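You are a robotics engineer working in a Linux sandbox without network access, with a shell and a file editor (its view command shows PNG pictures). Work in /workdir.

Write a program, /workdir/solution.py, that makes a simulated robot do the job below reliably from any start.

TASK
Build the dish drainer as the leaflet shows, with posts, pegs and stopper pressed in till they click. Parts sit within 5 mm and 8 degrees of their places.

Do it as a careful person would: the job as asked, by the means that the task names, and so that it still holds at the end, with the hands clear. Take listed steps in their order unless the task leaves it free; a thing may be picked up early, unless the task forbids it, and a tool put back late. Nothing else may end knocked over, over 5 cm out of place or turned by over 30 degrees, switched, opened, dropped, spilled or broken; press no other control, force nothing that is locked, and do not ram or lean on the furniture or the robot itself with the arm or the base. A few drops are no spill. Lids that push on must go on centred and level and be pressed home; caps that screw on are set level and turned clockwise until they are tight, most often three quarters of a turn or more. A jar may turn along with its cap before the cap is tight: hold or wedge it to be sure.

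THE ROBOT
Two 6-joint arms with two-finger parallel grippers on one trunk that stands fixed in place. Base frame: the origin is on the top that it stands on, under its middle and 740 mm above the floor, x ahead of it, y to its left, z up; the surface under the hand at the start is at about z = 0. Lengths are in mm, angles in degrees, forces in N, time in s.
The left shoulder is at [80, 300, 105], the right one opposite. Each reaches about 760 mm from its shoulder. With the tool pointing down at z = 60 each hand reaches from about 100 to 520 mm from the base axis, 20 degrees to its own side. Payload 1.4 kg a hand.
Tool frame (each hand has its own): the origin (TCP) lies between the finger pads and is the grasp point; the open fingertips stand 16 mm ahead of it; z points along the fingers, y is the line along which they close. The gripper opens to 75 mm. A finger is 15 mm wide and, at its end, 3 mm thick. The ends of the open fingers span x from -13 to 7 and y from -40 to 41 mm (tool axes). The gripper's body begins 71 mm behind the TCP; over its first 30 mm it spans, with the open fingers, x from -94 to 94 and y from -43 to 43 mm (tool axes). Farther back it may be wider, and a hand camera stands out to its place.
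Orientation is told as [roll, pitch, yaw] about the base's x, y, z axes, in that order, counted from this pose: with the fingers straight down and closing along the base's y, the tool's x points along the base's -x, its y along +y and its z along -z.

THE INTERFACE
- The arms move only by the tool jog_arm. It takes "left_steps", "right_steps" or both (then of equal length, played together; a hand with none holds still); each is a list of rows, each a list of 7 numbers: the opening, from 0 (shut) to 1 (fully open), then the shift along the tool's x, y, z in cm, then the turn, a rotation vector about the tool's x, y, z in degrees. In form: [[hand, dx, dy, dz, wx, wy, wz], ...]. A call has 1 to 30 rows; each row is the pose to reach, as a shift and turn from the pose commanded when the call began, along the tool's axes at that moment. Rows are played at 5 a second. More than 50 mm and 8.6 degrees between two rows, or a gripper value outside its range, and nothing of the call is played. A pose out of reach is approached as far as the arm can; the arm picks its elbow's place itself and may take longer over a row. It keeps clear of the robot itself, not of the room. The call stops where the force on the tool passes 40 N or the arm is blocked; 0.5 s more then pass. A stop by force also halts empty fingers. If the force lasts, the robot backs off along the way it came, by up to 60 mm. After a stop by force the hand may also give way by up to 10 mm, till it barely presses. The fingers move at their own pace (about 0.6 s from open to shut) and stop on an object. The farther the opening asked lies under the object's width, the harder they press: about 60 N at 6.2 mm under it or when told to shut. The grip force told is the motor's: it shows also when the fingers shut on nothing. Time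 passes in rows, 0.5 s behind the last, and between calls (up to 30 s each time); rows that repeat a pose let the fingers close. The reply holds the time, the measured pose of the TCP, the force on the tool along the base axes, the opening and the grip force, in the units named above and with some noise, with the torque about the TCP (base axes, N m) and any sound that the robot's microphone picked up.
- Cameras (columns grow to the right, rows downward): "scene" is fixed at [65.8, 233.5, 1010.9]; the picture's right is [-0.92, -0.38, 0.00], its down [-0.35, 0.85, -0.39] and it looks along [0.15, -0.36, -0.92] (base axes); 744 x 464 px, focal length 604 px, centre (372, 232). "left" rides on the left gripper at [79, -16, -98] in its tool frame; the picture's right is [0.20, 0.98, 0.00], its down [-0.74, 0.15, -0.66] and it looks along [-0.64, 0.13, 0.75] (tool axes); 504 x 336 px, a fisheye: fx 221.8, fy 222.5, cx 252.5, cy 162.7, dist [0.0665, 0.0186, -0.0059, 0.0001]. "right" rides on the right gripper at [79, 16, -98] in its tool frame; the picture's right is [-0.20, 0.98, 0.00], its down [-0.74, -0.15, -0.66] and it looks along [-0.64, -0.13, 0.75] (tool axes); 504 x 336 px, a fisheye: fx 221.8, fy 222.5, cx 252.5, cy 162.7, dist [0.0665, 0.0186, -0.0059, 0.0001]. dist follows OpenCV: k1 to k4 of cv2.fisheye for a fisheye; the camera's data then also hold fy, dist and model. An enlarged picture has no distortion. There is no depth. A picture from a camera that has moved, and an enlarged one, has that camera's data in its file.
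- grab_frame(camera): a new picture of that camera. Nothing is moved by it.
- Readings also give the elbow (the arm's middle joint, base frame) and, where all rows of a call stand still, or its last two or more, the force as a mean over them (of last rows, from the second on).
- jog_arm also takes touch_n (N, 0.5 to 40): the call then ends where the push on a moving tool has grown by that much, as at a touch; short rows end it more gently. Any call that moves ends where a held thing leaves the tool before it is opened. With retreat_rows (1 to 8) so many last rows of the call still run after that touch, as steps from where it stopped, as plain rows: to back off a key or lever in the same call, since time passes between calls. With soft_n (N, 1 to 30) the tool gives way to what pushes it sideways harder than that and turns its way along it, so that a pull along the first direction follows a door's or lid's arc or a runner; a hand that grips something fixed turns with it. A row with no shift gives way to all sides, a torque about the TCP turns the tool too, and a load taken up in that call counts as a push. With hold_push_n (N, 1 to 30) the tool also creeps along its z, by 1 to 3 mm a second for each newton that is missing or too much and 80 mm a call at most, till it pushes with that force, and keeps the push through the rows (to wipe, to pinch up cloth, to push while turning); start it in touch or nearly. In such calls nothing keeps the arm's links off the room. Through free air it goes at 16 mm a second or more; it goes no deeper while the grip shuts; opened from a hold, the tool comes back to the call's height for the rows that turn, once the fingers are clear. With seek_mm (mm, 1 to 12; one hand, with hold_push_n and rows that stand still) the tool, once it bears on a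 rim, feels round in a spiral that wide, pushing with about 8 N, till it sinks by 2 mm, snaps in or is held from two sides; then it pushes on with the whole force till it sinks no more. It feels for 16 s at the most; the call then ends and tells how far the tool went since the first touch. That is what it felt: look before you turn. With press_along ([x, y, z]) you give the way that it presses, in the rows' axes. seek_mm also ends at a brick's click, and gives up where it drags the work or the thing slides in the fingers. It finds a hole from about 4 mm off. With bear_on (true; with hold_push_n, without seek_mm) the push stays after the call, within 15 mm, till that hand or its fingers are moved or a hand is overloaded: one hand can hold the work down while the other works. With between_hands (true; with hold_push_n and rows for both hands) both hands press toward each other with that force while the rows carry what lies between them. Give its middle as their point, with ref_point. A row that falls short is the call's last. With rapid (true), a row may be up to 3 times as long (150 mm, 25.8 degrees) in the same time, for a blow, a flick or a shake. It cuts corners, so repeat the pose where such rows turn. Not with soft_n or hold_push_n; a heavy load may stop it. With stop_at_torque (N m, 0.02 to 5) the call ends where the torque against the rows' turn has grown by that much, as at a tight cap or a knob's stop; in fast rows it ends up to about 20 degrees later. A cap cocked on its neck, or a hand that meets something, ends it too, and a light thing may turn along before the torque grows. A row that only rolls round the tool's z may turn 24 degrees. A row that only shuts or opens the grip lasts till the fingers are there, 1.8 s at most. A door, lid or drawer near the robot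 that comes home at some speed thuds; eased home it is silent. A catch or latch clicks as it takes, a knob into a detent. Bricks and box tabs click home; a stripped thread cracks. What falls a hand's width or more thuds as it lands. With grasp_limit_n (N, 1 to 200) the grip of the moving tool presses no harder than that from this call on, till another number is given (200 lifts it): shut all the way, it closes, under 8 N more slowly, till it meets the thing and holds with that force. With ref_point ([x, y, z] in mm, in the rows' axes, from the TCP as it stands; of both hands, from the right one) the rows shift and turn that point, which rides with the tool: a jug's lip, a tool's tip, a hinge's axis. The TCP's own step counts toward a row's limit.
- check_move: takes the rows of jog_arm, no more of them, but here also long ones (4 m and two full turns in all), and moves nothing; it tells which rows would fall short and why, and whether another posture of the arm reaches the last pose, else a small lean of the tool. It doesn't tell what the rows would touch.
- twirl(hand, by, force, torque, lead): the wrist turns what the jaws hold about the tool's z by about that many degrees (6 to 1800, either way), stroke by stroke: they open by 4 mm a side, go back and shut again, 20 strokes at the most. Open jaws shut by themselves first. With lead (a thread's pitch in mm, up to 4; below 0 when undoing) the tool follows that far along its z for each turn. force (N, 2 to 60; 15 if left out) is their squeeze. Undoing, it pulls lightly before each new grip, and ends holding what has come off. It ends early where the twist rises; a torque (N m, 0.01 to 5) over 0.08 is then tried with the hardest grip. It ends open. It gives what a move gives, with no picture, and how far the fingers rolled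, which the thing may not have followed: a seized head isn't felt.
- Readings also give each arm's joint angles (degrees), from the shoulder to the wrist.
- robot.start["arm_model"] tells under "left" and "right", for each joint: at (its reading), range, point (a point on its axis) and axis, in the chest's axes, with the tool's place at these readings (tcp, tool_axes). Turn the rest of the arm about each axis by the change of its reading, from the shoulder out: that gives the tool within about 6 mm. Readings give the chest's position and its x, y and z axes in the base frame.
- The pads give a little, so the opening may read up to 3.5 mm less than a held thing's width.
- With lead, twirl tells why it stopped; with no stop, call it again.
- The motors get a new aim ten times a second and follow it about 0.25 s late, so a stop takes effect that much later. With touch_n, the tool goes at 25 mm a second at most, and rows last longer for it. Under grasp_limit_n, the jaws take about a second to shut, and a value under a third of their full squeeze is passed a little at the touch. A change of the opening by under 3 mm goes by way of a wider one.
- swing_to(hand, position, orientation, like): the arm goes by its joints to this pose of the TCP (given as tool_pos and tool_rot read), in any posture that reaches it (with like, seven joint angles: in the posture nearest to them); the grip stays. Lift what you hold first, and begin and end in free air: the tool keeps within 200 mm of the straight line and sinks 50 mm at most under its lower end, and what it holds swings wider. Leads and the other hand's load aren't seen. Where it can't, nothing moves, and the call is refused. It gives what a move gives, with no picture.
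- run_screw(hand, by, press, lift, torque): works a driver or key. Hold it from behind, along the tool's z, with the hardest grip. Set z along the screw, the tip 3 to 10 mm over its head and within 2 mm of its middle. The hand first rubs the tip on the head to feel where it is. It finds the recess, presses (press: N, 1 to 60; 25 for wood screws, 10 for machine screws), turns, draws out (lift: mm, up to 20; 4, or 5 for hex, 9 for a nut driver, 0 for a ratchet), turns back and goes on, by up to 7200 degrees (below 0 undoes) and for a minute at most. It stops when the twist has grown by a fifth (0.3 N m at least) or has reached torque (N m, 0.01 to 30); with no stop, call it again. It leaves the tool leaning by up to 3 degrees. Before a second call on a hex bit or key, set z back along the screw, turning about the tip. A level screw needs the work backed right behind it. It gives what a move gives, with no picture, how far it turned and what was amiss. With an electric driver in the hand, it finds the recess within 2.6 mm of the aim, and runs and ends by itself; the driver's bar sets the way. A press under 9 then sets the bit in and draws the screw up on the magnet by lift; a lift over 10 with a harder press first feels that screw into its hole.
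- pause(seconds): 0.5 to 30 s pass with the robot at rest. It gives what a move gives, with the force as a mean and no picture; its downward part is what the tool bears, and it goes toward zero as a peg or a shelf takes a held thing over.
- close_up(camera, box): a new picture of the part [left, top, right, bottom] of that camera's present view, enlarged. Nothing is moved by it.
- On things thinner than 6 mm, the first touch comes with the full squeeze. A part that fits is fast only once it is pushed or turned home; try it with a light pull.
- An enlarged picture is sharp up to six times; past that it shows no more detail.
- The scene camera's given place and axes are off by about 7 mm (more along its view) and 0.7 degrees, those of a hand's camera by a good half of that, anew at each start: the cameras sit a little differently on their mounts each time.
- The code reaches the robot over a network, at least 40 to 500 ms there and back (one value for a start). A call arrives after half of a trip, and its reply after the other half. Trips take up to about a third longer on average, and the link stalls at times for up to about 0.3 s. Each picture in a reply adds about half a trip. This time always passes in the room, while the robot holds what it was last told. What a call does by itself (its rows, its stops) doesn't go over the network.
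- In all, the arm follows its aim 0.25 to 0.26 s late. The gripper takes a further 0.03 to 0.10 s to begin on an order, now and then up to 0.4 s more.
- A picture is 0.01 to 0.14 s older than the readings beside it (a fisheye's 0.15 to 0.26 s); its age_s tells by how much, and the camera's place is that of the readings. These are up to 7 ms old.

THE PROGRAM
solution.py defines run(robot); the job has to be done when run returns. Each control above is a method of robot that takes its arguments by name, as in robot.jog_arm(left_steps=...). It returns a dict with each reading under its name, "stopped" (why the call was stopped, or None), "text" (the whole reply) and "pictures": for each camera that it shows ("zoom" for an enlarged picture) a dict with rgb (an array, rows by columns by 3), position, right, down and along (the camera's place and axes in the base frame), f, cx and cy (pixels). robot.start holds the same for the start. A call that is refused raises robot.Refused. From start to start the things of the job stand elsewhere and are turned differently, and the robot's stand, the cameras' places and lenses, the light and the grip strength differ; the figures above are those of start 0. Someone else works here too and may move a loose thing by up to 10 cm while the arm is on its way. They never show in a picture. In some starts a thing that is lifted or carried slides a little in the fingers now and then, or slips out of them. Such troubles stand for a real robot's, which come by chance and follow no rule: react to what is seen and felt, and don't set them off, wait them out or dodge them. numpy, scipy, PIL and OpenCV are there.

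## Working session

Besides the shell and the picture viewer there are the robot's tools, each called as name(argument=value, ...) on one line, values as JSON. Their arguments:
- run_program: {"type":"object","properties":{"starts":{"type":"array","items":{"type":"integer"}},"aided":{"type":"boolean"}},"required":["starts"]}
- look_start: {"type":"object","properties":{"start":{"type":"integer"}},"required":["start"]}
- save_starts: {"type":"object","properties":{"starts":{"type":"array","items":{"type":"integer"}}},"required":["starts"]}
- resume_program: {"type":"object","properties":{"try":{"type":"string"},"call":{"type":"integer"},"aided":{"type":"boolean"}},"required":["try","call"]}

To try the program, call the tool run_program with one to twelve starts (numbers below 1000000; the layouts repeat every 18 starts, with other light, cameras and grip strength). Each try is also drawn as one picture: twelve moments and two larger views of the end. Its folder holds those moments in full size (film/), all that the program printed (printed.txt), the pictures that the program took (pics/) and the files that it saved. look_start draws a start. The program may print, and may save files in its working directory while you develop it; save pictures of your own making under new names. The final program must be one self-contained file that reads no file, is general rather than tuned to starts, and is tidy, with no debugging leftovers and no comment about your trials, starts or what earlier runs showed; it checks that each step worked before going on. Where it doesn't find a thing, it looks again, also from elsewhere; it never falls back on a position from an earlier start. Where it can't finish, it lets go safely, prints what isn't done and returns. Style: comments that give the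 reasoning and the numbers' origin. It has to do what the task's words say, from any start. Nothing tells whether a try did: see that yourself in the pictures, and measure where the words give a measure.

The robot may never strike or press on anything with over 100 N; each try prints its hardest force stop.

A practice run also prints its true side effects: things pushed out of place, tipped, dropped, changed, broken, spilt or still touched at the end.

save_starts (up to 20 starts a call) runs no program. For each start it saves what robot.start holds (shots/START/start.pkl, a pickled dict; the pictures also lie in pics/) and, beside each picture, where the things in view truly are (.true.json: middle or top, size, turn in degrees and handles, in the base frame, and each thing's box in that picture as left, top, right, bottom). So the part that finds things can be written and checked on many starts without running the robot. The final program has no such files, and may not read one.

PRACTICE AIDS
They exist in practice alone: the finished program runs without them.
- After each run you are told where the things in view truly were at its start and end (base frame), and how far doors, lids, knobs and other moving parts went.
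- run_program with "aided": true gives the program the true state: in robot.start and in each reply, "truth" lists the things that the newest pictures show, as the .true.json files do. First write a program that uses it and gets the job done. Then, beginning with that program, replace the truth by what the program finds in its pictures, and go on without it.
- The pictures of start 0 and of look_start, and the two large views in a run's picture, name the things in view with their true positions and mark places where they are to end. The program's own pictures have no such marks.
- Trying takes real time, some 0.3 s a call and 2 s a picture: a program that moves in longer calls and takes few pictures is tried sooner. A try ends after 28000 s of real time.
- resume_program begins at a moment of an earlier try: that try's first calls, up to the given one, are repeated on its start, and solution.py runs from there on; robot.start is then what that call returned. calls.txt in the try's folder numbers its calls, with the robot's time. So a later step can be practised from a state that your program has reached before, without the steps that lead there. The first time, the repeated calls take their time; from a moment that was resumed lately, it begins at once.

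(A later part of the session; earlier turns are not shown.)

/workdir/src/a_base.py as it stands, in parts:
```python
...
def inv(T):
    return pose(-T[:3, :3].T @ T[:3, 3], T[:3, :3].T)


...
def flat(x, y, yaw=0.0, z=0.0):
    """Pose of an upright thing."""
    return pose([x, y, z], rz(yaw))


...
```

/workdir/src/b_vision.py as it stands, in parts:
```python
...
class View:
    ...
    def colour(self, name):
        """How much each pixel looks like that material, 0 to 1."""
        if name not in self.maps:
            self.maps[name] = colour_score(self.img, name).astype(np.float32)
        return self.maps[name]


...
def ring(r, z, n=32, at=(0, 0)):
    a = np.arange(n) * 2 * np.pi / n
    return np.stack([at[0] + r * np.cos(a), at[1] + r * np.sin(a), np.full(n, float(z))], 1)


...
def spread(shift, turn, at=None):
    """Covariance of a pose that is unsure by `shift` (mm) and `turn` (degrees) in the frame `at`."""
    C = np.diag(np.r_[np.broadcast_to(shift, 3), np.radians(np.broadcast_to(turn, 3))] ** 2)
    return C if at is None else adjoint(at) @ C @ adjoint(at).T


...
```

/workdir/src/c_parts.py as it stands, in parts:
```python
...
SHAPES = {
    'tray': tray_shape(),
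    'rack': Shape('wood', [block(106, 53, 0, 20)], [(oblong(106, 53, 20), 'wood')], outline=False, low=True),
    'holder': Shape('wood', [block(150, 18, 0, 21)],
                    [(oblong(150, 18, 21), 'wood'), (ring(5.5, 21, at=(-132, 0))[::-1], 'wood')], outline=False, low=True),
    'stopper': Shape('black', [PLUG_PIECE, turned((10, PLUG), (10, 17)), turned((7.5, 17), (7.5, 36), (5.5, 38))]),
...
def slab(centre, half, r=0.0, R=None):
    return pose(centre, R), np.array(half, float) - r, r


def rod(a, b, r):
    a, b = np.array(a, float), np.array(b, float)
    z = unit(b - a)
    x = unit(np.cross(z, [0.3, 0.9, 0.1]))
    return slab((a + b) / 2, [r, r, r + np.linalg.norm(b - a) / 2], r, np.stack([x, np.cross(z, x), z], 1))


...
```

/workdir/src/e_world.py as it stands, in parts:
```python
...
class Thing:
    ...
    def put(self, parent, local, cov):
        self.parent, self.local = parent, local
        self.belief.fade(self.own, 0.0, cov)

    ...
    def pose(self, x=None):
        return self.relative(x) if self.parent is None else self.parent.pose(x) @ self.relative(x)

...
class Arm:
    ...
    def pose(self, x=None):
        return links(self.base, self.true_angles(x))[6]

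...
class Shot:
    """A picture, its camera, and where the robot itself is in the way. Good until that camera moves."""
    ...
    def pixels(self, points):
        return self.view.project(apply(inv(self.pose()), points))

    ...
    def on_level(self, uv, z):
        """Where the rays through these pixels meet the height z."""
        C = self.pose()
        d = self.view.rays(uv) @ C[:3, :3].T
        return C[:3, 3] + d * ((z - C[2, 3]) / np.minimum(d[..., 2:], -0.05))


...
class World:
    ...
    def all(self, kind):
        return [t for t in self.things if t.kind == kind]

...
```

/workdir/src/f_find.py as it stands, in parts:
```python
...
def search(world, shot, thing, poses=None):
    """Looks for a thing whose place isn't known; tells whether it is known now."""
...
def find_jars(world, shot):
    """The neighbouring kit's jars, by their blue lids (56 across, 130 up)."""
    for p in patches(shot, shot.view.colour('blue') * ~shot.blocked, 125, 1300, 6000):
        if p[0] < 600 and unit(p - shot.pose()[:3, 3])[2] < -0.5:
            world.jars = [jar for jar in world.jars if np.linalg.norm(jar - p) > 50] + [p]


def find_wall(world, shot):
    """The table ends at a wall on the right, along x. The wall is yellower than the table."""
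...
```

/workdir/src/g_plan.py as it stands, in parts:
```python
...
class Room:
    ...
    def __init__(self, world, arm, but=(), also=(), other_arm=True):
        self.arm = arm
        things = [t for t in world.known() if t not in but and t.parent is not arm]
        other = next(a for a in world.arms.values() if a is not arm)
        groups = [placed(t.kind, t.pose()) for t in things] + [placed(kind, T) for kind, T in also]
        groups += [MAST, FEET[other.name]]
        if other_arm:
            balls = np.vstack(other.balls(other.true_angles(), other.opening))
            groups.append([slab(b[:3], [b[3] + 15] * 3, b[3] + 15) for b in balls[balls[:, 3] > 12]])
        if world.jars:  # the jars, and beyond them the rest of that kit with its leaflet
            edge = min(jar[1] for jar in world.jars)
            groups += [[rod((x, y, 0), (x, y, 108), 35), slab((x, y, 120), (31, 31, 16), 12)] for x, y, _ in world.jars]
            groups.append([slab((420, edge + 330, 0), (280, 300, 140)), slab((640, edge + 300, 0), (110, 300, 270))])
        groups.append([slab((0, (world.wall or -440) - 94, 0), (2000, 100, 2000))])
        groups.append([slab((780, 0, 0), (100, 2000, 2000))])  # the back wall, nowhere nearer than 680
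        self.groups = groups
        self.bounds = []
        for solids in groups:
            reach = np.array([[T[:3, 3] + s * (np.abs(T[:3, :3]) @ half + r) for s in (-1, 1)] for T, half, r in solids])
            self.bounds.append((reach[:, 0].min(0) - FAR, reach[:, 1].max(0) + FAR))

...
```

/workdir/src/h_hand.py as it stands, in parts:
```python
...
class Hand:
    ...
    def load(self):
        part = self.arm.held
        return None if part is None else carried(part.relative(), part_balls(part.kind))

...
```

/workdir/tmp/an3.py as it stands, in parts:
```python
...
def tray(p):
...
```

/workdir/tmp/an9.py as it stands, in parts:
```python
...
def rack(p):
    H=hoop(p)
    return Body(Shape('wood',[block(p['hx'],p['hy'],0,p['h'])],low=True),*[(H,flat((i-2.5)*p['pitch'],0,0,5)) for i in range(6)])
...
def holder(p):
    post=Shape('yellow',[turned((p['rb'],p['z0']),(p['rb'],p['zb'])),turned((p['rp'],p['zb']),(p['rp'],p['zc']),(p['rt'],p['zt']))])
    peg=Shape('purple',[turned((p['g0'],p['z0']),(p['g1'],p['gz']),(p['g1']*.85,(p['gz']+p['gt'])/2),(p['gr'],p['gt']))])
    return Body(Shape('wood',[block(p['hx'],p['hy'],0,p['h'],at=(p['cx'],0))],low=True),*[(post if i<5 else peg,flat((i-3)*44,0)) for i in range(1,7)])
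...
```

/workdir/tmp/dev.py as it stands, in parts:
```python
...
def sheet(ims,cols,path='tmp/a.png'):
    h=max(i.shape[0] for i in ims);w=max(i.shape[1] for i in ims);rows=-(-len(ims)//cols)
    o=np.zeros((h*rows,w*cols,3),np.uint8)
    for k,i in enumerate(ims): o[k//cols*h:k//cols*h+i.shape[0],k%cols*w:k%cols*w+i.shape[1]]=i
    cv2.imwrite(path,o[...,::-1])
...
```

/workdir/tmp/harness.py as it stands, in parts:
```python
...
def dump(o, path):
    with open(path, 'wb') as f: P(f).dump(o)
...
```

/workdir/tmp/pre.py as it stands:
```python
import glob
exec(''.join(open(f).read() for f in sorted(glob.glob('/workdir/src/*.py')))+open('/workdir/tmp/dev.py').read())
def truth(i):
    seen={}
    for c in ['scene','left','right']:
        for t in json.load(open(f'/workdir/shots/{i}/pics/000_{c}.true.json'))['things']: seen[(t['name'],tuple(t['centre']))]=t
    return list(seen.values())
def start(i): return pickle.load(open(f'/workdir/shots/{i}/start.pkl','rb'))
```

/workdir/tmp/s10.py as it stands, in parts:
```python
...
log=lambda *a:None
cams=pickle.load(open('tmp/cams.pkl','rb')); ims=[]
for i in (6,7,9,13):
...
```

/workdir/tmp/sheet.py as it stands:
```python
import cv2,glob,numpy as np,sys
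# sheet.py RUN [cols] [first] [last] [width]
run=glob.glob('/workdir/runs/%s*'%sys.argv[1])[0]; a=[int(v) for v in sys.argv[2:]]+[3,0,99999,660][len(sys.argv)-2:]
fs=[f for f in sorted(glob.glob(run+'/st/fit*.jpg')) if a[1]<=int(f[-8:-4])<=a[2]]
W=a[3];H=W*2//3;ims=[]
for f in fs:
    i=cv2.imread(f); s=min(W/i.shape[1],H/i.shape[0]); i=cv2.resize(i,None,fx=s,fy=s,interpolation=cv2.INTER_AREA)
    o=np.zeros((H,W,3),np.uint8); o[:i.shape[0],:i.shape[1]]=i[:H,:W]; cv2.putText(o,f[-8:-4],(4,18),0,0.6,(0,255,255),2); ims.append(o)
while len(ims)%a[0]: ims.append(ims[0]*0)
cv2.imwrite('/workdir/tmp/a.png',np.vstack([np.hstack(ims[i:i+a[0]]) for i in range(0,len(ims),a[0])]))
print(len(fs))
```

View /workdir/tmp/a.png

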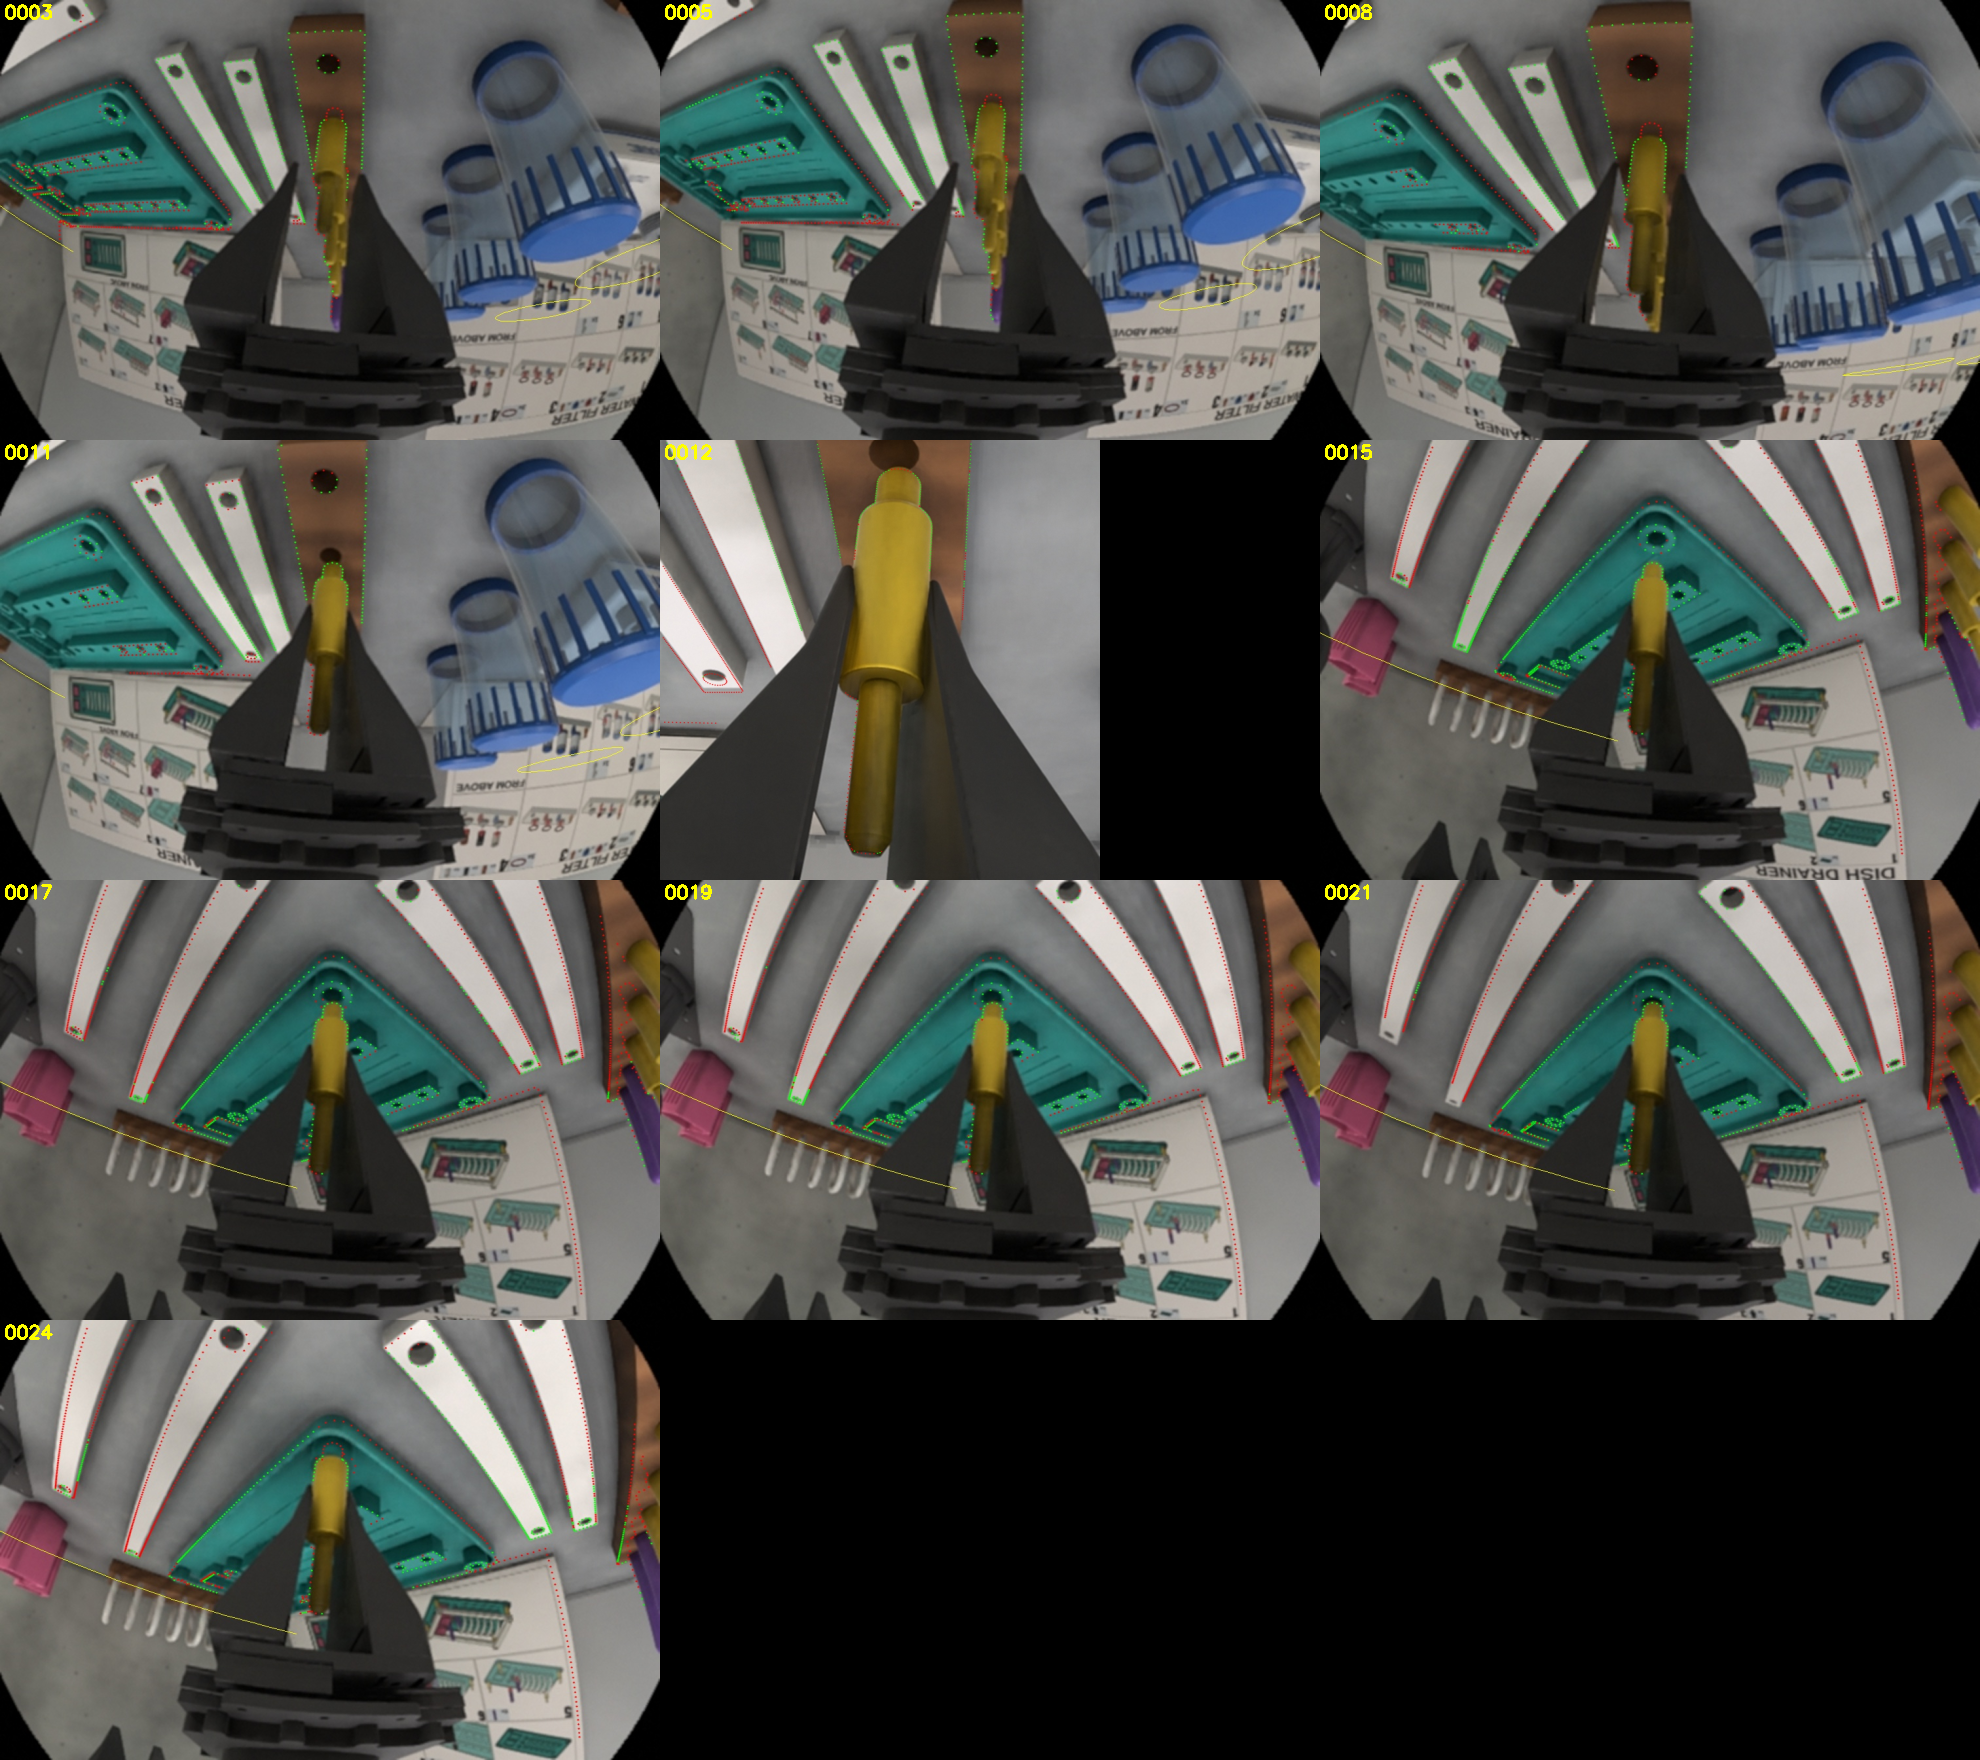

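```bash
cd /workdir
cat > tmp/t1.py <<'EOF'
exec(open('/workdir/tmp/pre.py').read())
print(truth(0)[:3])
for i in range(18):
    T=truth(i); d={}
    for t in T: d.setdefault(t['name'],[]).append(t)
    s=lambda n:' '.join('(%d,%d,%d)'%(t['centre'][0],t['centre'][1],t['turn'] if 'turn' in t else t.get('yaw_deg',0)) for t in d.get(n,[]))
    print(i,{k:len(v) for k,v in d.items()} if i==0 else '')
    print('   tray',s('drip tray'),'stop',[ (t['centre']) for k in d if 'stop' in k for t in d[k]],'cups',s('cutlery cup'),'long',s('long rail'),'short',s('short rail'))
    print('   hoops',s('plate hoop'),'posts',s('corner post'),'pegs',s('glass peg'))
EOF
python3 tmp/t1.py; cat tmp/s8.py
```

```text
[{'name': 'drip tray', 'centre': [406.0, -110.0, 11.0], 'size': [320.0, 200.0, 21.0], 'yaw': -93.0, 'tilt': 0, 'foot_top_z': [0.0, 21.0], 'box': [259, -81, 530, 155]}, {'name': 'plate hoop', 'centre': [303.0, -387.0, 47.0], 'size': [10.0, 92.0, 84.0], 'yaw': 8.0, 'tilt': 0, 'foot_top_z': [5.0, 89.0], 'box': [58, -18, 171, 56]}, {'name': 'plate hoop', 'centre': [339.0, -382.0, 47.0], 'size': [10.0, 92.0, 84.0], 'yaw': 8.0, 'tilt': 0, 'foot_top_z': [5.0, 89.0], 'box': [85, 23, 187, 91]}]
0 {'drip tray': 1, 'plate hoop': 6, 'cutlery cup': 2, 'long rail': 2, 'short rail': 2, 'corner post': 3}
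   tray (406,-110,0) stop [] cups (122,-25,0) (116,-112,0) long (231,-123,0) (267,-110,0) short (414,89,0) (396,134,0)
   hoops (303,-387,0) (339,-382,0) (375,-377,0) (410,-372,0) (446,-367,0) (482,-362,0) posts (230,187,0) (274,190,0) (318,193,0) pegs 
1 
   tray (419,-106,0) stop [] cups (147,-405,0) (575,-408,0) long (205,-93,0) (109,-84,0) short (396,87,0) (338,142,0)
   hoops (270,-339,0) (306,-340,0) (342,-341,0) (378,-343,0) (414,-344,0) (450,-346,0) posts (278,190,0) (322,190,0) (366,190,0) pegs 
2 
   tray (411,-210,0) stop [] cups (248,-504,0) (142,-475,0) long (189,-218,0) (256,-258,0) short (308,-9,0) (408,54,0)
   hoops (346,-503,0) (382,-501,0) (418,-500,0) (454,-498,0) (490,-496,0) (526,-495,0) posts (296,122,0) (340,120,0) (384,118,0) pegs 
3 
   tray (354,-351,0) stop [] cups (96,-581,0) (315,-706,0) long (181,-360,0) (217,-360,0) short (-14,-210,0) (349,-130,0)
   hoops (259,-601,0) (295,-599,0) (331,-597,0) (366,-595,0) (402,-594,0) (438,-592,0) posts (231,-61,0) (275,-58,0) (319,-55,0) pegs 
4 
   tray (363,-371,0) stop [] cups (30,-464,0) (88,-595,0) long (153,-241,0) (213,-341,0) short (350,-175,0) (427,-119,0)
   hoops (258,-665,0) (292,-654,0) (326,-642,0) (361,-631,0) (395,-619,0) (429,-608,0) posts (284,-28,0) (328,-27,0) (372,-27,0) pegs 
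5 
   tray (363,-258,0) stop [] cups (109,-523,0) long (151,-157,0) (210,-245,0) short (336,-54,0) (346,-16,0)
   hoops (259,-548,0) (295,-545,0) (331,-542,0) (367,-540,0) (403,-537,0) posts (298,33,0) (342,33,0) (386,32,0) (430,32,0) pegs (474,31,0)
6 
   tray (401,-317,0) stop [] cups (161,-370,0) (196,-590,0) long (219,-327,0) (257,-328,0) short (384,-119,0) (325,-64,0)
   hoops (313,-579,0) (348,-587,0) (383,-596,0) (418,-604,0) (453,-613,0) (488,-621,0) posts (210,-4,0) (253,3,0) (297,9,0) pegs 
7 
   tray (389,-220,0) stop [] cups (415,-565,0) (191,-487,0) long (240,-158,0) (171,-214,0) short (410,-19,0) (386,31,0)
   hoops (316,-458,0) (352,-458,0) (388,-458,0) (424,-458,0) (460,-458,0) (496,-458,0) posts (206,80,0) (250,80,0) (294,81,0) pegs 
8 
   tray (412,-67,0) stop [] cups (156,-355,0) (79,-136,0) long (188,-18,0) (271,-37,0) short (422,131,0) (323,198,0)
   hoops (248,-361,0) (282,-351,0) (317,-341,0) (351,-330,0) (386,-320,0) (420,-310,0) posts (374,278,0) (418,273,0) (461,269,0) pegs 
9 
   tray (410,-209,0) stop [] cups (169,-406,0) (169,-512,0) long (206,-155,0) (256,-101,0) short (396,-13,0) (396,34,0)
   hoops (276,-496,0) (311,-490,0) (347,-483,0) (382,-476,0) (418,-470,0) (453,-463,0) posts (262,88,0) (306,88,0) (350,87,0) pegs 
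10 
   tray (399,-71,0) stop [] cups (152,-77,0) (291,-383,0) long (223,-55,0) (267,-60,0) short (354,285,0) (406,141,0)
   hoops (380,-347,0) (416,-347,0) (452,-347,0) (488,-347,0) (524,-346,0) (560,-346,0) posts (363,202,0) (407,203,0) (451,204,0) pegs 
11 
   tray (423,-304,0) stop [] cups (219,-621,0) (101,-459,0) long (212,-336,0) (264,-291,0) short (406,-105,0) (461,-57,0)
   hoops (314,-546,0) (350,-546,0) (386,-547,0) (422,-547,0) (458,-548,0) (494,-548,0) posts (197,21,0) (241,20,0) (285,18,0) pegs 
12 
   tray (375,-110,0) stop [] cups (112,-179,0) (190,-394,0) long (105,22,0) (185,-38,0) short (405,94,0) (396,134,0)
   hoops (277,-381,0) (313,-378,0) (349,-375,0) (385,-372,0) (421,-369,0) (457,-366,0) posts (292,179,0) (336,179,0) (380,179,0) pegs 
13 
   tray (385,-305,0) stop [] cups (229,-651,0) (374,-653,0) long (215,-447,0) (104,-517,0) short (425,-104,0) (350,-51,0)
   hoops (316,-556,0) (351,-554,0) (387,-553,0) (423,-551,0) (459,-549,0) (495,-548,0) posts (219,15,0) (263,12,0) (306,9,0) pegs 
14 
   tray (410,-50,0) stop [] cups (240,-395,0) (44,-156,0) long (215,-47,0) (276,-21,0) short (403,144,0) (396,188,0)
   hoops (332,-341,0) (368,-342,0) (404,-344,0) (440,-345,0) (476,-347,0) (512,-348,0) posts (209,239,0) (253,240,0) (297,240,0) pegs 
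15 
   tray (405,-304,0) stop [] cups (242,-557,0) (104,-528,0) long (171,-322,0) (247,-306,0) short (402,-105,0) (162,-94,0)
   hoops (310,-614,0) (346,-609,0) (382,-604,0) (417,-599,0) (453,-594,0) (489,-589,0) posts (287,-11,0) (331,-11,0) (375,-11,0) pegs 
16 
   tray (412,-256,0) stop [] cups (89,-445,0) (202,-629,0) long (199,-303,0) (261,-317,0) short (132,-161,0) (396,-66,0)
   hoops (307,-591,0) (342,-597,0) (378,-603,0) (413,-609,0) (449,-615,0) (484,-621,0) posts (146,-22,0) (190,-22,0) (234,-21,0) pegs 
17 
   tray (364,-259,0) stop [] cups (144,-433,0) (96,-579,0) long (168,-171,0) (225,-279,0) short (326,-54,0) (350,-10,0)
   hoops (236,-557,0) (272,-556,0) (307,-555,0) (343,-554,0) (379,-553,0) (415,-552,0) posts (218,56,0) (262,57,0) (306,57,0) pegs 
exec(open('tmp/pre.py').read())
import time
V=len(sys.argv)>1; ims=[]
if not V: log=lambda *a: print(*a,end=' ') if 'wall' in a[0] else None
for i in (map(int,sys.argv[1:]) if V else range(18)):
    s=start(i); w=World(s); t0=time.time()
    sh=Shot(w,'scene',s['pictures']['scene']); out=[]
    for t in w.things[:11]:
        if t.kind=='leaflet' and not w.tray.known: continue
        if t.kind=='stopper': find_jars(w,sh); find_wall(w,sh)
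        if not search(w,sh,t): out.append(t.kind)
    print(i,'missing',out,len(w.jars),round(time.time()-t0,1)); ims.append(draw(w,sh))
if V: sheet(ims,2)
else: sheet(ims[:9],3,'tmp/all0.png'); sheet(ims[9:],3,'tmp/all1.png')
```

```bash
cd /workdir && ls pics | head; ls runs; grep -il stop shots/*/pics/*.true.json | head; python3 - <<'EOF'
import cv2,numpy as np
ims=[cv2.imread('shots/%d/pics/000_scene.png'%i) for i in (0,3,5,9,12,16)]
cv2.imwrite('tmp/a.png',np.vstack([np.hstack(ims[:3]),np.hstack(ims[3:])]))
EOF
```

```text
002_start0
003_start8
004_start0
005_start8
006_start5
007_start5
008_start0
008_start5
009_start5
```

View /workdir/tmp/a.png

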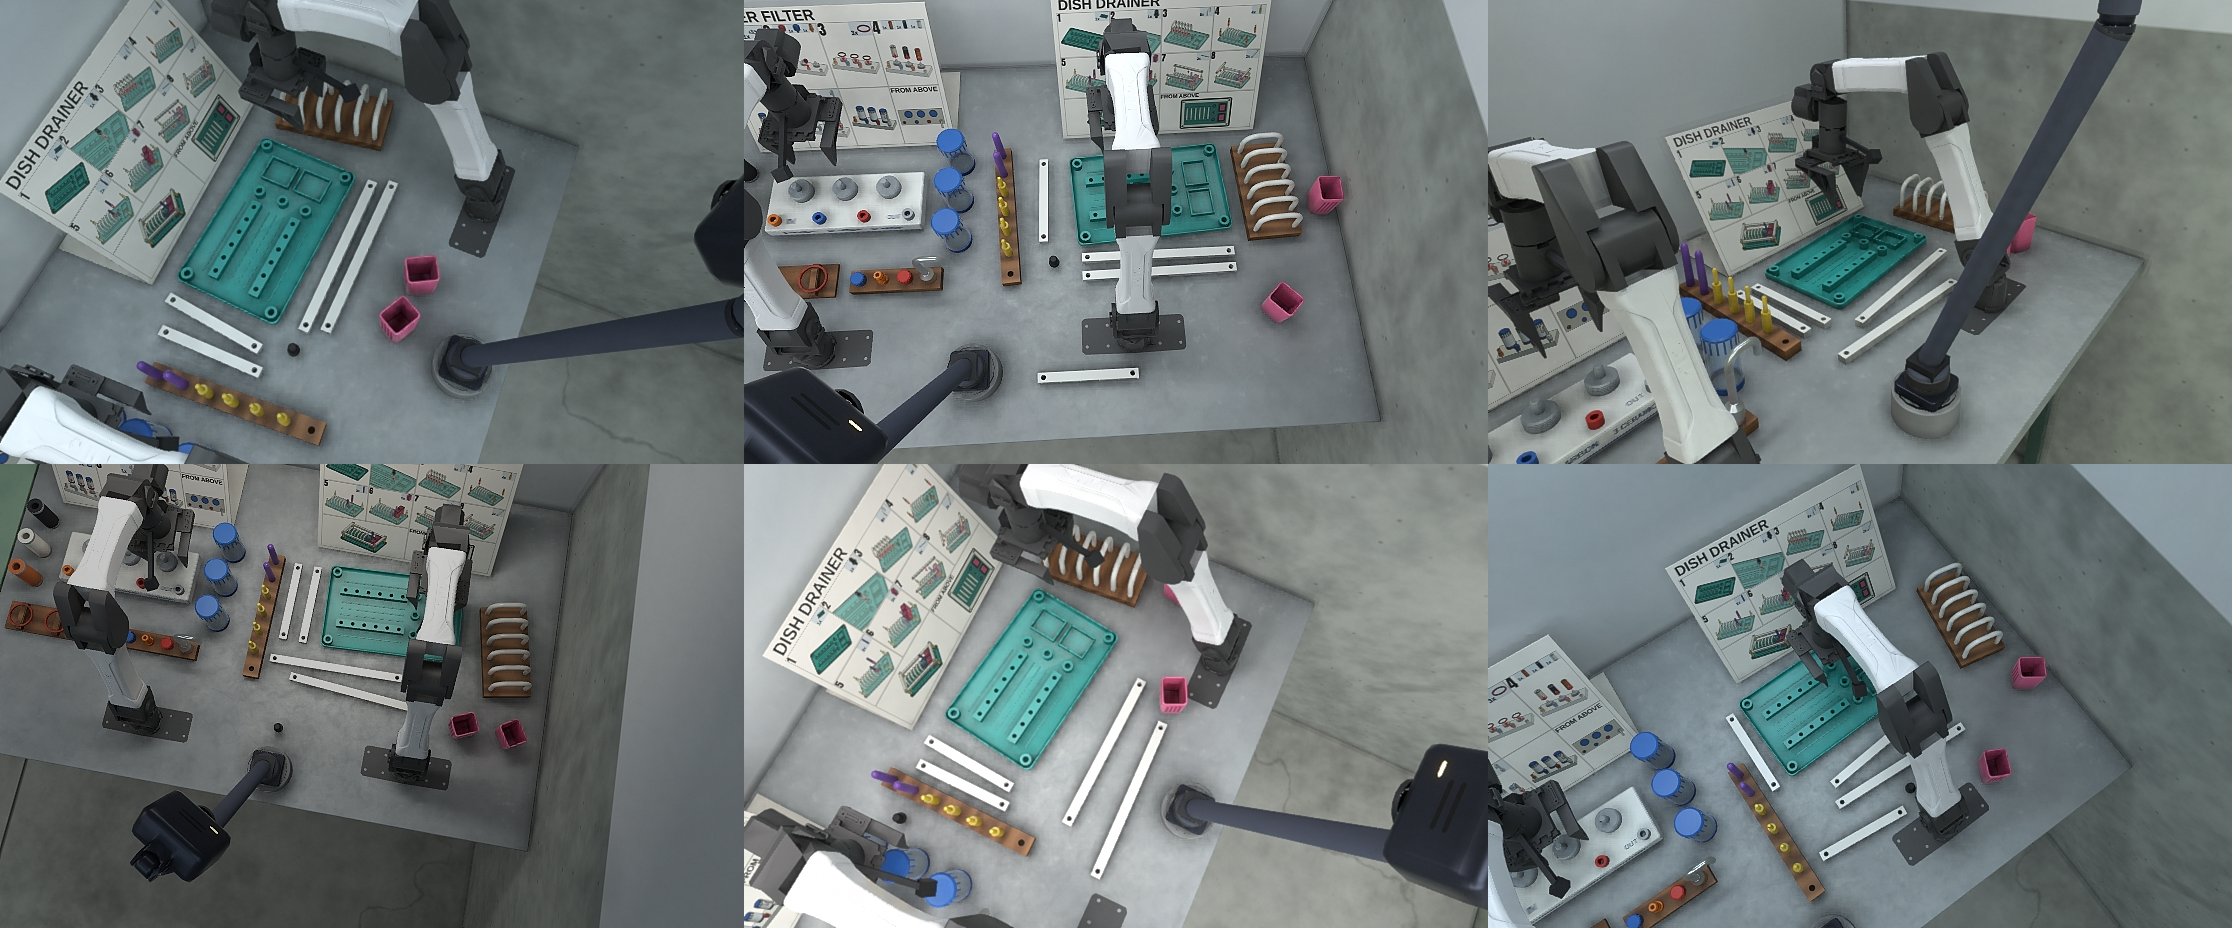

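```bash
cd /workdir && cat >> tmp/pre.py <<'EOF'
import types
_mod = types.ModuleType('sol'); sys.modules['sol'] = _mod
for _k, _v in list(globals().items()):
    if isinstance(_v, type) and _v.__module__ == __name__: _v.__module__ = 'sol'; setattr(_mod, _k, _v)
class U(pickle.Unpickler):
    def persistent_load(self, k): return None if k == 'robot' else SHAPES[k]
def undump(path): return U(open(path, 'rb')).load()
def shot_of(run,no):
    d=glob.glob('/workdir/runs/%s*'%run)[0]
    w,name,pic,gain,aim=undump(d+'/st/shot%04d.pkl'%no)
    s=Shot(w,name,pic); 
    if np.abs(aim-np.eye(4)).max()>1e-9:
        fake=types.SimpleNamespace(view=types.SimpleNamespace(gain=gain,given=s.view.given@inv(aim))); s=Shot(w,name,pic,fake)
    s.no=no
    return w,s
def keep(*a): pass
def show(*a): pass
def mark(*a): pass
EOF
cat > tmp/t2.py <<'EOF'
exec(open('/workdir/tmp/pre.py').read())
ims=[]
for r,z in ((31,100),):
  for run,no in (('009',5),('009',11),('008_start5',15),('008_start5',10),('009',8),('008_start5',9)):
    w,s=shot_of(run,no)
    im=cv2.resize(s.view.rgb,None,fx=1.5,fy=1.5)
    for j in ((262,157),(342,157),(422,157)):
        for zz in (0,z,z+10): cv2.polylines(im,[(s.pixels(ring(r,zz,at=j))*1.5).astype(np.int32)],True,(255,255,0))
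    ims.append(im[:504,:756])
sheet(ims,3)
EOF
python3 tmp/t2.py
```

```text
(no output)
```

View /workdir/tmp/a.png

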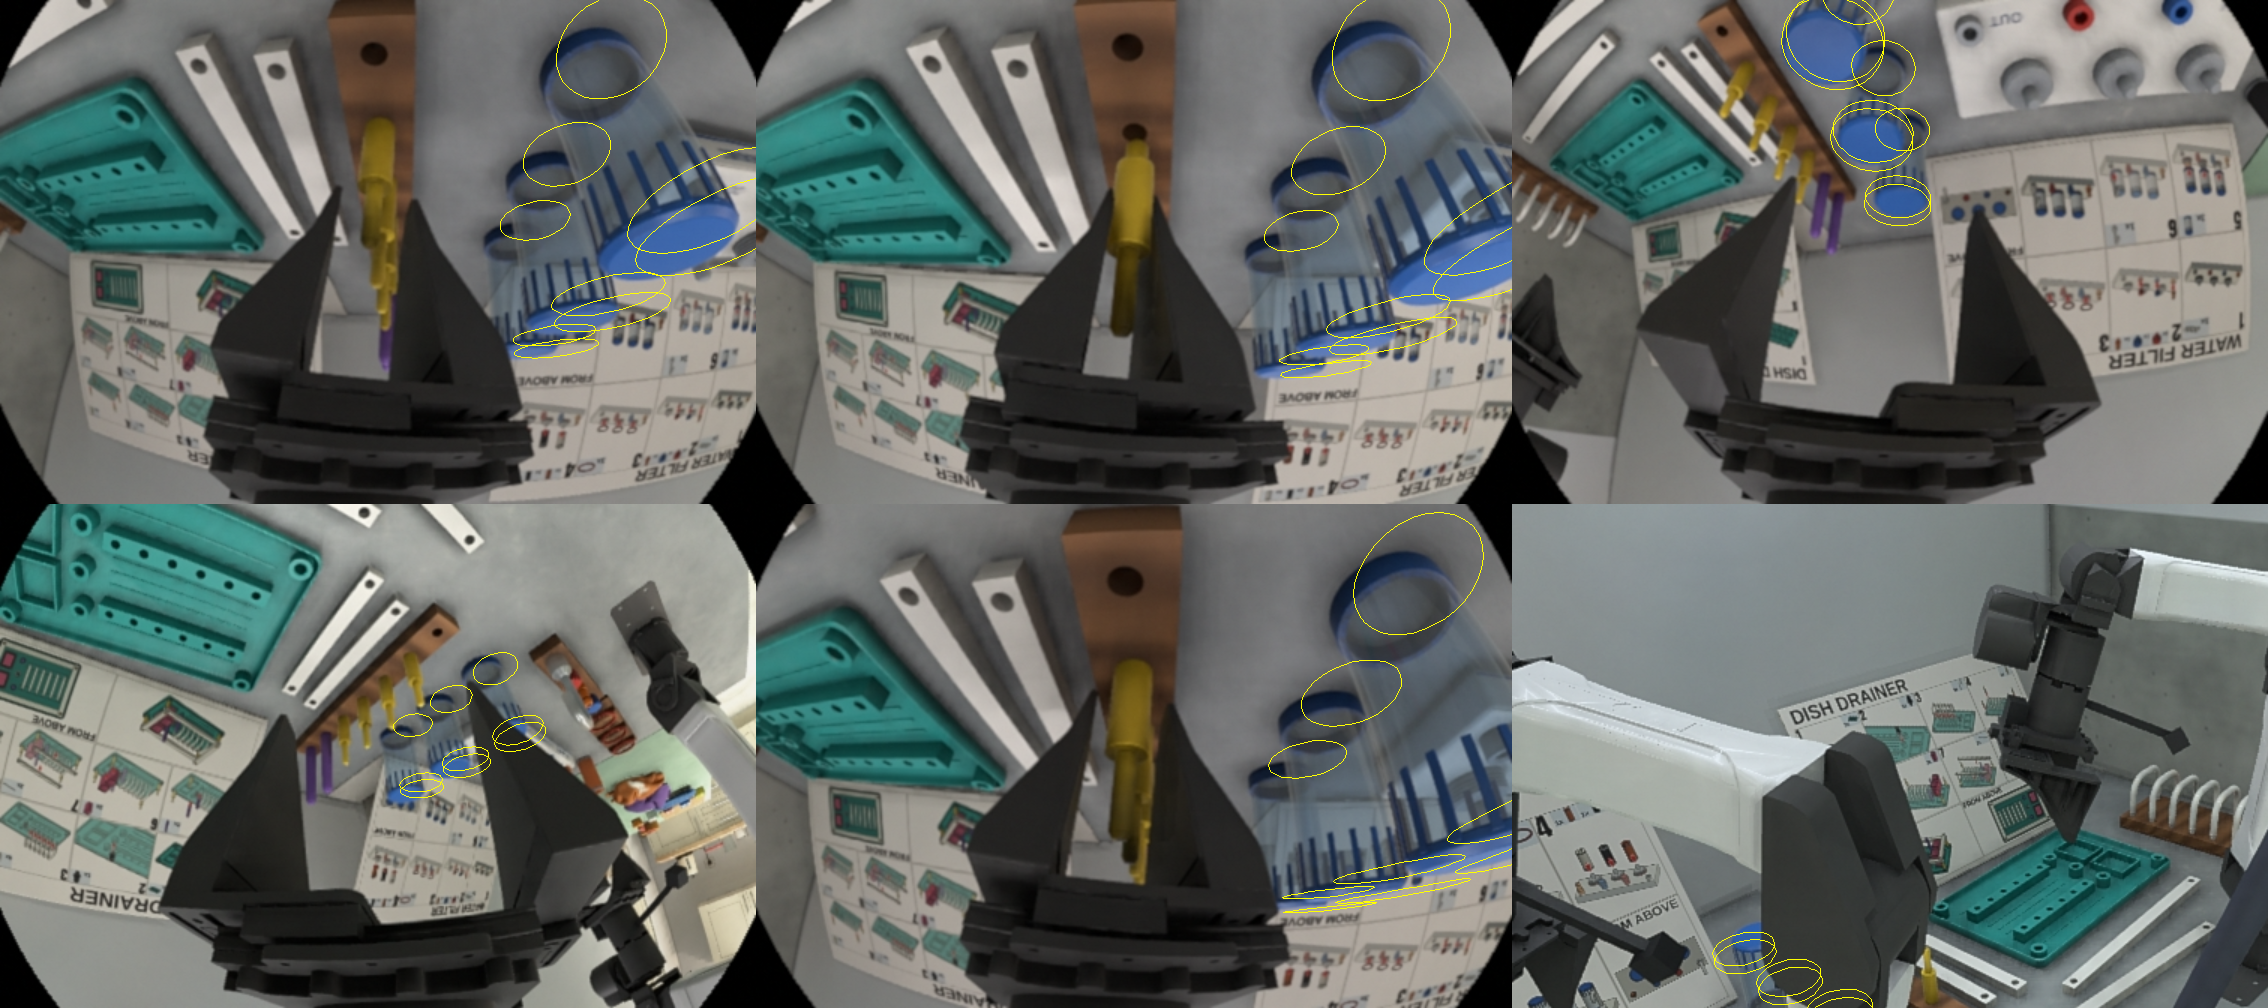

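```bash
cd /workdir && cat > tmp/t2.py <<'EOF'
exec(open('/workdir/tmp/pre.py').read())
from scipy.optimize import least_squares
A=[shot_of('009',5)[1],shot_of('008_start5',15)[1],shot_of('009',3)[1]]
def blobs(s):
    c=s.view.img; m=(s.view.colour('blue')>0.5)&(c[...,2]>0.75*np.percentile(c[...,2][s.view.colour('blue')>0.5],90))
    m=cv2.morphologyEx(m.astype(np.uint8),cv2.MORPH_OPEN,np.ones((5,5),np.uint8))
    cs,_=cv2.findContours(m,cv2.RETR_EXTERNAL,cv2.CHAIN_APPROX_NONE); cs=sorted(cs,key=lambda c:-len(c))
    return [c[:,0].astype(float) for c in cs[:3]]
for s in A:
    for c in blobs(s):
        for z in (90,100,110):
            P=s.on_level(c,z)[:,:2]; r=least_squares(lambda p:np.linalg.norm(P-p[:2],axis=1)-p[2],[*P.mean(0),30],loss='soft_l1')
            print(s.no,z,r.x,np.std(r.fun).round(1),end=' | ')
        print()
EOF
python3 tmp/t2.py
```

```text
5 90 [305.99 174.48  34.61] 1.9 | 5 100 [288.22 156.93  29.56] 1.6 | 5 110 [270.45 139.39  24.51] 1.3 | 
5 90 [415.3  169.72  33.56] 2.2 | 5 100 [381.62 152.84  28.69] 1.9 | 5 110 [347.94 135.98  23.82] 1.6 | 
5 90 [512.86 168.4   24.31] 3.0 | 5 100 [464.96 151.69  20.76] 2.6 | 5 110 [417.07 134.99  17.21] 2.1 | 
15 90 [270.56 142.8   26.84] 0.7 | 15 100 [266.56 146.77  25.57] 0.6 | 15 110 [262.57 150.73  24.29] 0.6 | 
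15 90 [356.69 149.04  25.96] 0.9 | 15 100 [348.6  152.72  24.72] 0.8 | 15 110 [340.51 156.39  23.49] 0.8 | 
15 90 [438.96 154.24  24.03] 1.4 | 15 100 [426.96 157.67  22.88] 1.3 | 15 110 [414.96 161.09  21.73] 1.2 | 
3 90 [320.15 193.07  38.82] 2.7 | 3 100 [298.82 172.95  33.04] 2.3 | 3 110 [277.48 152.82  27.27] 1.9 | 
3 90 [441.62 187.52  36.7 ] 2.8 | 3 100 [402.27 168.21  31.26] 2.4 | 3 110 [362.91 148.9   25.82] 2.0 | 
3 90 [547.6  186.96  26.98] 3.3 | 3 100 [492.53 167.75  22.98] 2.8 | 3 110 [437.45 148.54  18.98] 2.3 | 
```

```bash
cd /workdir && python3 - <<'EOF'
import re
s=open('src/f_find.py').read()
s=s.replace("(56 across, 130 up)","(50 across, 110 up)").replace("~shot.blocked, 125, 1300, 6000)","~shot.blocked, 105, 1300, 6000)")
open('src/f_find.py','w').write(s)
s=open('src/g_plan.py').read()
s=s.replace("[[rod((x, y, 0), (x, y, 108), 35), slab((x, y, 120), (31, 31, 16), 12)] for x, y, _ in world.jars]","[[slab((x, y, 56), (35, 35, 60), 24)] for x, y, _ in world.jars]")
open('src/g_plan.py','w').write(s)
EOF
cat > tmp/t3.py <<'EOF'
# layouts.pkl: what the scene picture gives for stopper, jars, wall, leaflet + truth for the rest
exec(open('/workdir/tmp/pre.py').read())
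log=lambda *a:None
cams=pickle.load(open('tmp/cams.pkl','rb')); L={}
for i in range(18):
    s=start(i); w=World(s); T=truth(i); d={}
    for t in T: d.setdefault(t['name'],[]).append(t)
    P=lambda t:flat(t['centre'][0],t['centre'][1],t['yaw'])
    C=cams[i] if not isinstance(cams[i],tuple) else cams[i][0]
    w.scene.put(None,np.array(C),spread(1,0.1))
    tight=spread(1,0.2)
    w.tray.put(None,P(d['drip tray'][0]),tight)
    for k,n in (('cup','cutlery cup'),('long rail','long rail'),('short rail','short rail')):
        for th,t in zip(w.all(k),d[n]): th.put(None,P(t),tight)
    if i==5: w.all('cup')[1].put(None,flat(109,-419,40),tight)
    h=d['plate hoop'][-1]; w.rack.put(None,P(h)@flat(-90,0),tight)
    p=d['corner post']; a=np.array(p[0]['centre'][:2]); b=np.array(p[-1]['centre'][:2]); yaw=np.degrees(np.arctan2(*(b-a)[::-1]))
    w.holder.put(None,flat(*a,yaw)@flat(88,0),tight)
    sh=Shot(w,'scene',s['pictures']['scene'])
    search(w,sh,w.leaflet); find_jars(w,sh); find_jars(w,Shot(w,'left',s['pictures']['left'])); find_wall(w,sh); st=w.all('stopper')[0]; search(w,sh,st)
    L[i]=dict(things=[t.pose() if t.known else None for t in w.things[:11]],jars=w.jars,wall=w.wall)
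    print(i,'stopper',st.pose()[:2,3] if st.known else None,'leaflet',w.leaflet.known and w.leaflet.pose()[:2,3],'holder',w.holder.pose()[:2,3],'jars',np.round(w.jars)[:,:2].tolist() if w.jars else [],w.wall)
pickle.dump(L,open('tmp/layouts.pkl','wb'))
EOF
python3 tmp/t3.py
```

```text
0 stopper [268.8   80.13] leaflet [ 551.54 -143.03] holder [317.8  192.99] jars [[331.0, 301.0], [402.0, 295.0], [486.0, 293.0]] -495.0
1 stopper None leaflet [ 543.82 -133.25] holder [366. 190.] jars [[331.0, 302.0], [400.0, 299.0]] -492.0
2 stopper None leaflet [ 540.61 -139.73] holder [383.91 118.  ] jars [[492.0, 192.0], [408.0, 194.0], [318.0, 196.0]] -594.0
3 stopper [ 209.07 -150.82] leaflet [ 500.39 -384.36] holder [318.8  -55.01] jars [[271.0, 43.0], [358.0, 42.0], [444.0, 43.0]] -744.0
4 stopper [  36.91 -135.33] leaflet [ 498.57 -368.22] holder [371.99 -27.  ] jars [[266.0, 39.0], [352.0, 40.0], [438.0, 40.0]] -747.0
5 stopper None leaflet [ 493.52 -253.52] holder [386.    32.33] jars [[271.0, 145.0]] -642.0
6 stopper None leaflet [ 536.65 -292.15] holder [297.03   9.01] jars [[319.0, 90.0], [490.0, 90.0], [409.0, 110.0]] -696.0
7 stopper [320.56 127.54] leaflet [ 539.52 -171.23] holder [293.99  81.  ] jars [[323.0, 191.0], [408.0, 190.0], [493.0, 190.0]] -592.5
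8 stopper [181.12 311.66] leaflet [556.84 -40.65] holder [461.53 268.94] jars [[324.0, 342.0]] -447.0
9 stopper [98.52  0.13] leaflet [ 546.15 -210.73] holder [349.99  87.  ] jars [[323.0, 192.0], [409.0, 192.0], [495.0, 191.0]] -594.0
10 stopper [181.95  83.11] leaflet [524.49 -63.84] holder [450.98 204.  ] jars [[323.0, 349.0]] -447.0
11 stopper [ 116.93 -152.28] leaflet [ 552.35 -309.37] holder [284.95  18.  ] jars [[319.0, 93.0], [406.0, 93.0], [491.0, 94.0]] -697.5
12 stopper None leaflet [ 541.46 -126.16] holder [380. 179.] jars [[333.0, 295.0], [402.0, 292.0]] -495.0
13 stopper [ 212.88 -256.69] leaflet [ 532.37 -392.69] holder [306.79   8.95] jars [[323.0, 93.0], [495.0, 91.0], [411.0, 96.0]] -693.0
14 stopper [130.75 105.51] leaflet [550.08  52.1 ] holder [296.99 240.  ] jars [[316.0, 326.0], [395.0, 334.0]] -444.0
15 stopper [236.16  38.49] leaflet [ 540.51 -309.37] holder [375. -11.] jars [[322.0, 91.0], [407.0, 91.0], [493.0, 90.0]] -693.0
16 stopper None leaflet [ 543.16 -323.66] holder [233.99 -21.  ] jars [[319.0, 93.0], [406.0, 93.0], [491.0, 94.0]] -694.5
17 stopper [498.27  81.31] leaflet [ 489.04 -248.92] holder [305.99  57.  ] jars [[266.0, 144.0], [353.0, 144.0], [439.0, 144.0]] -648.0
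```

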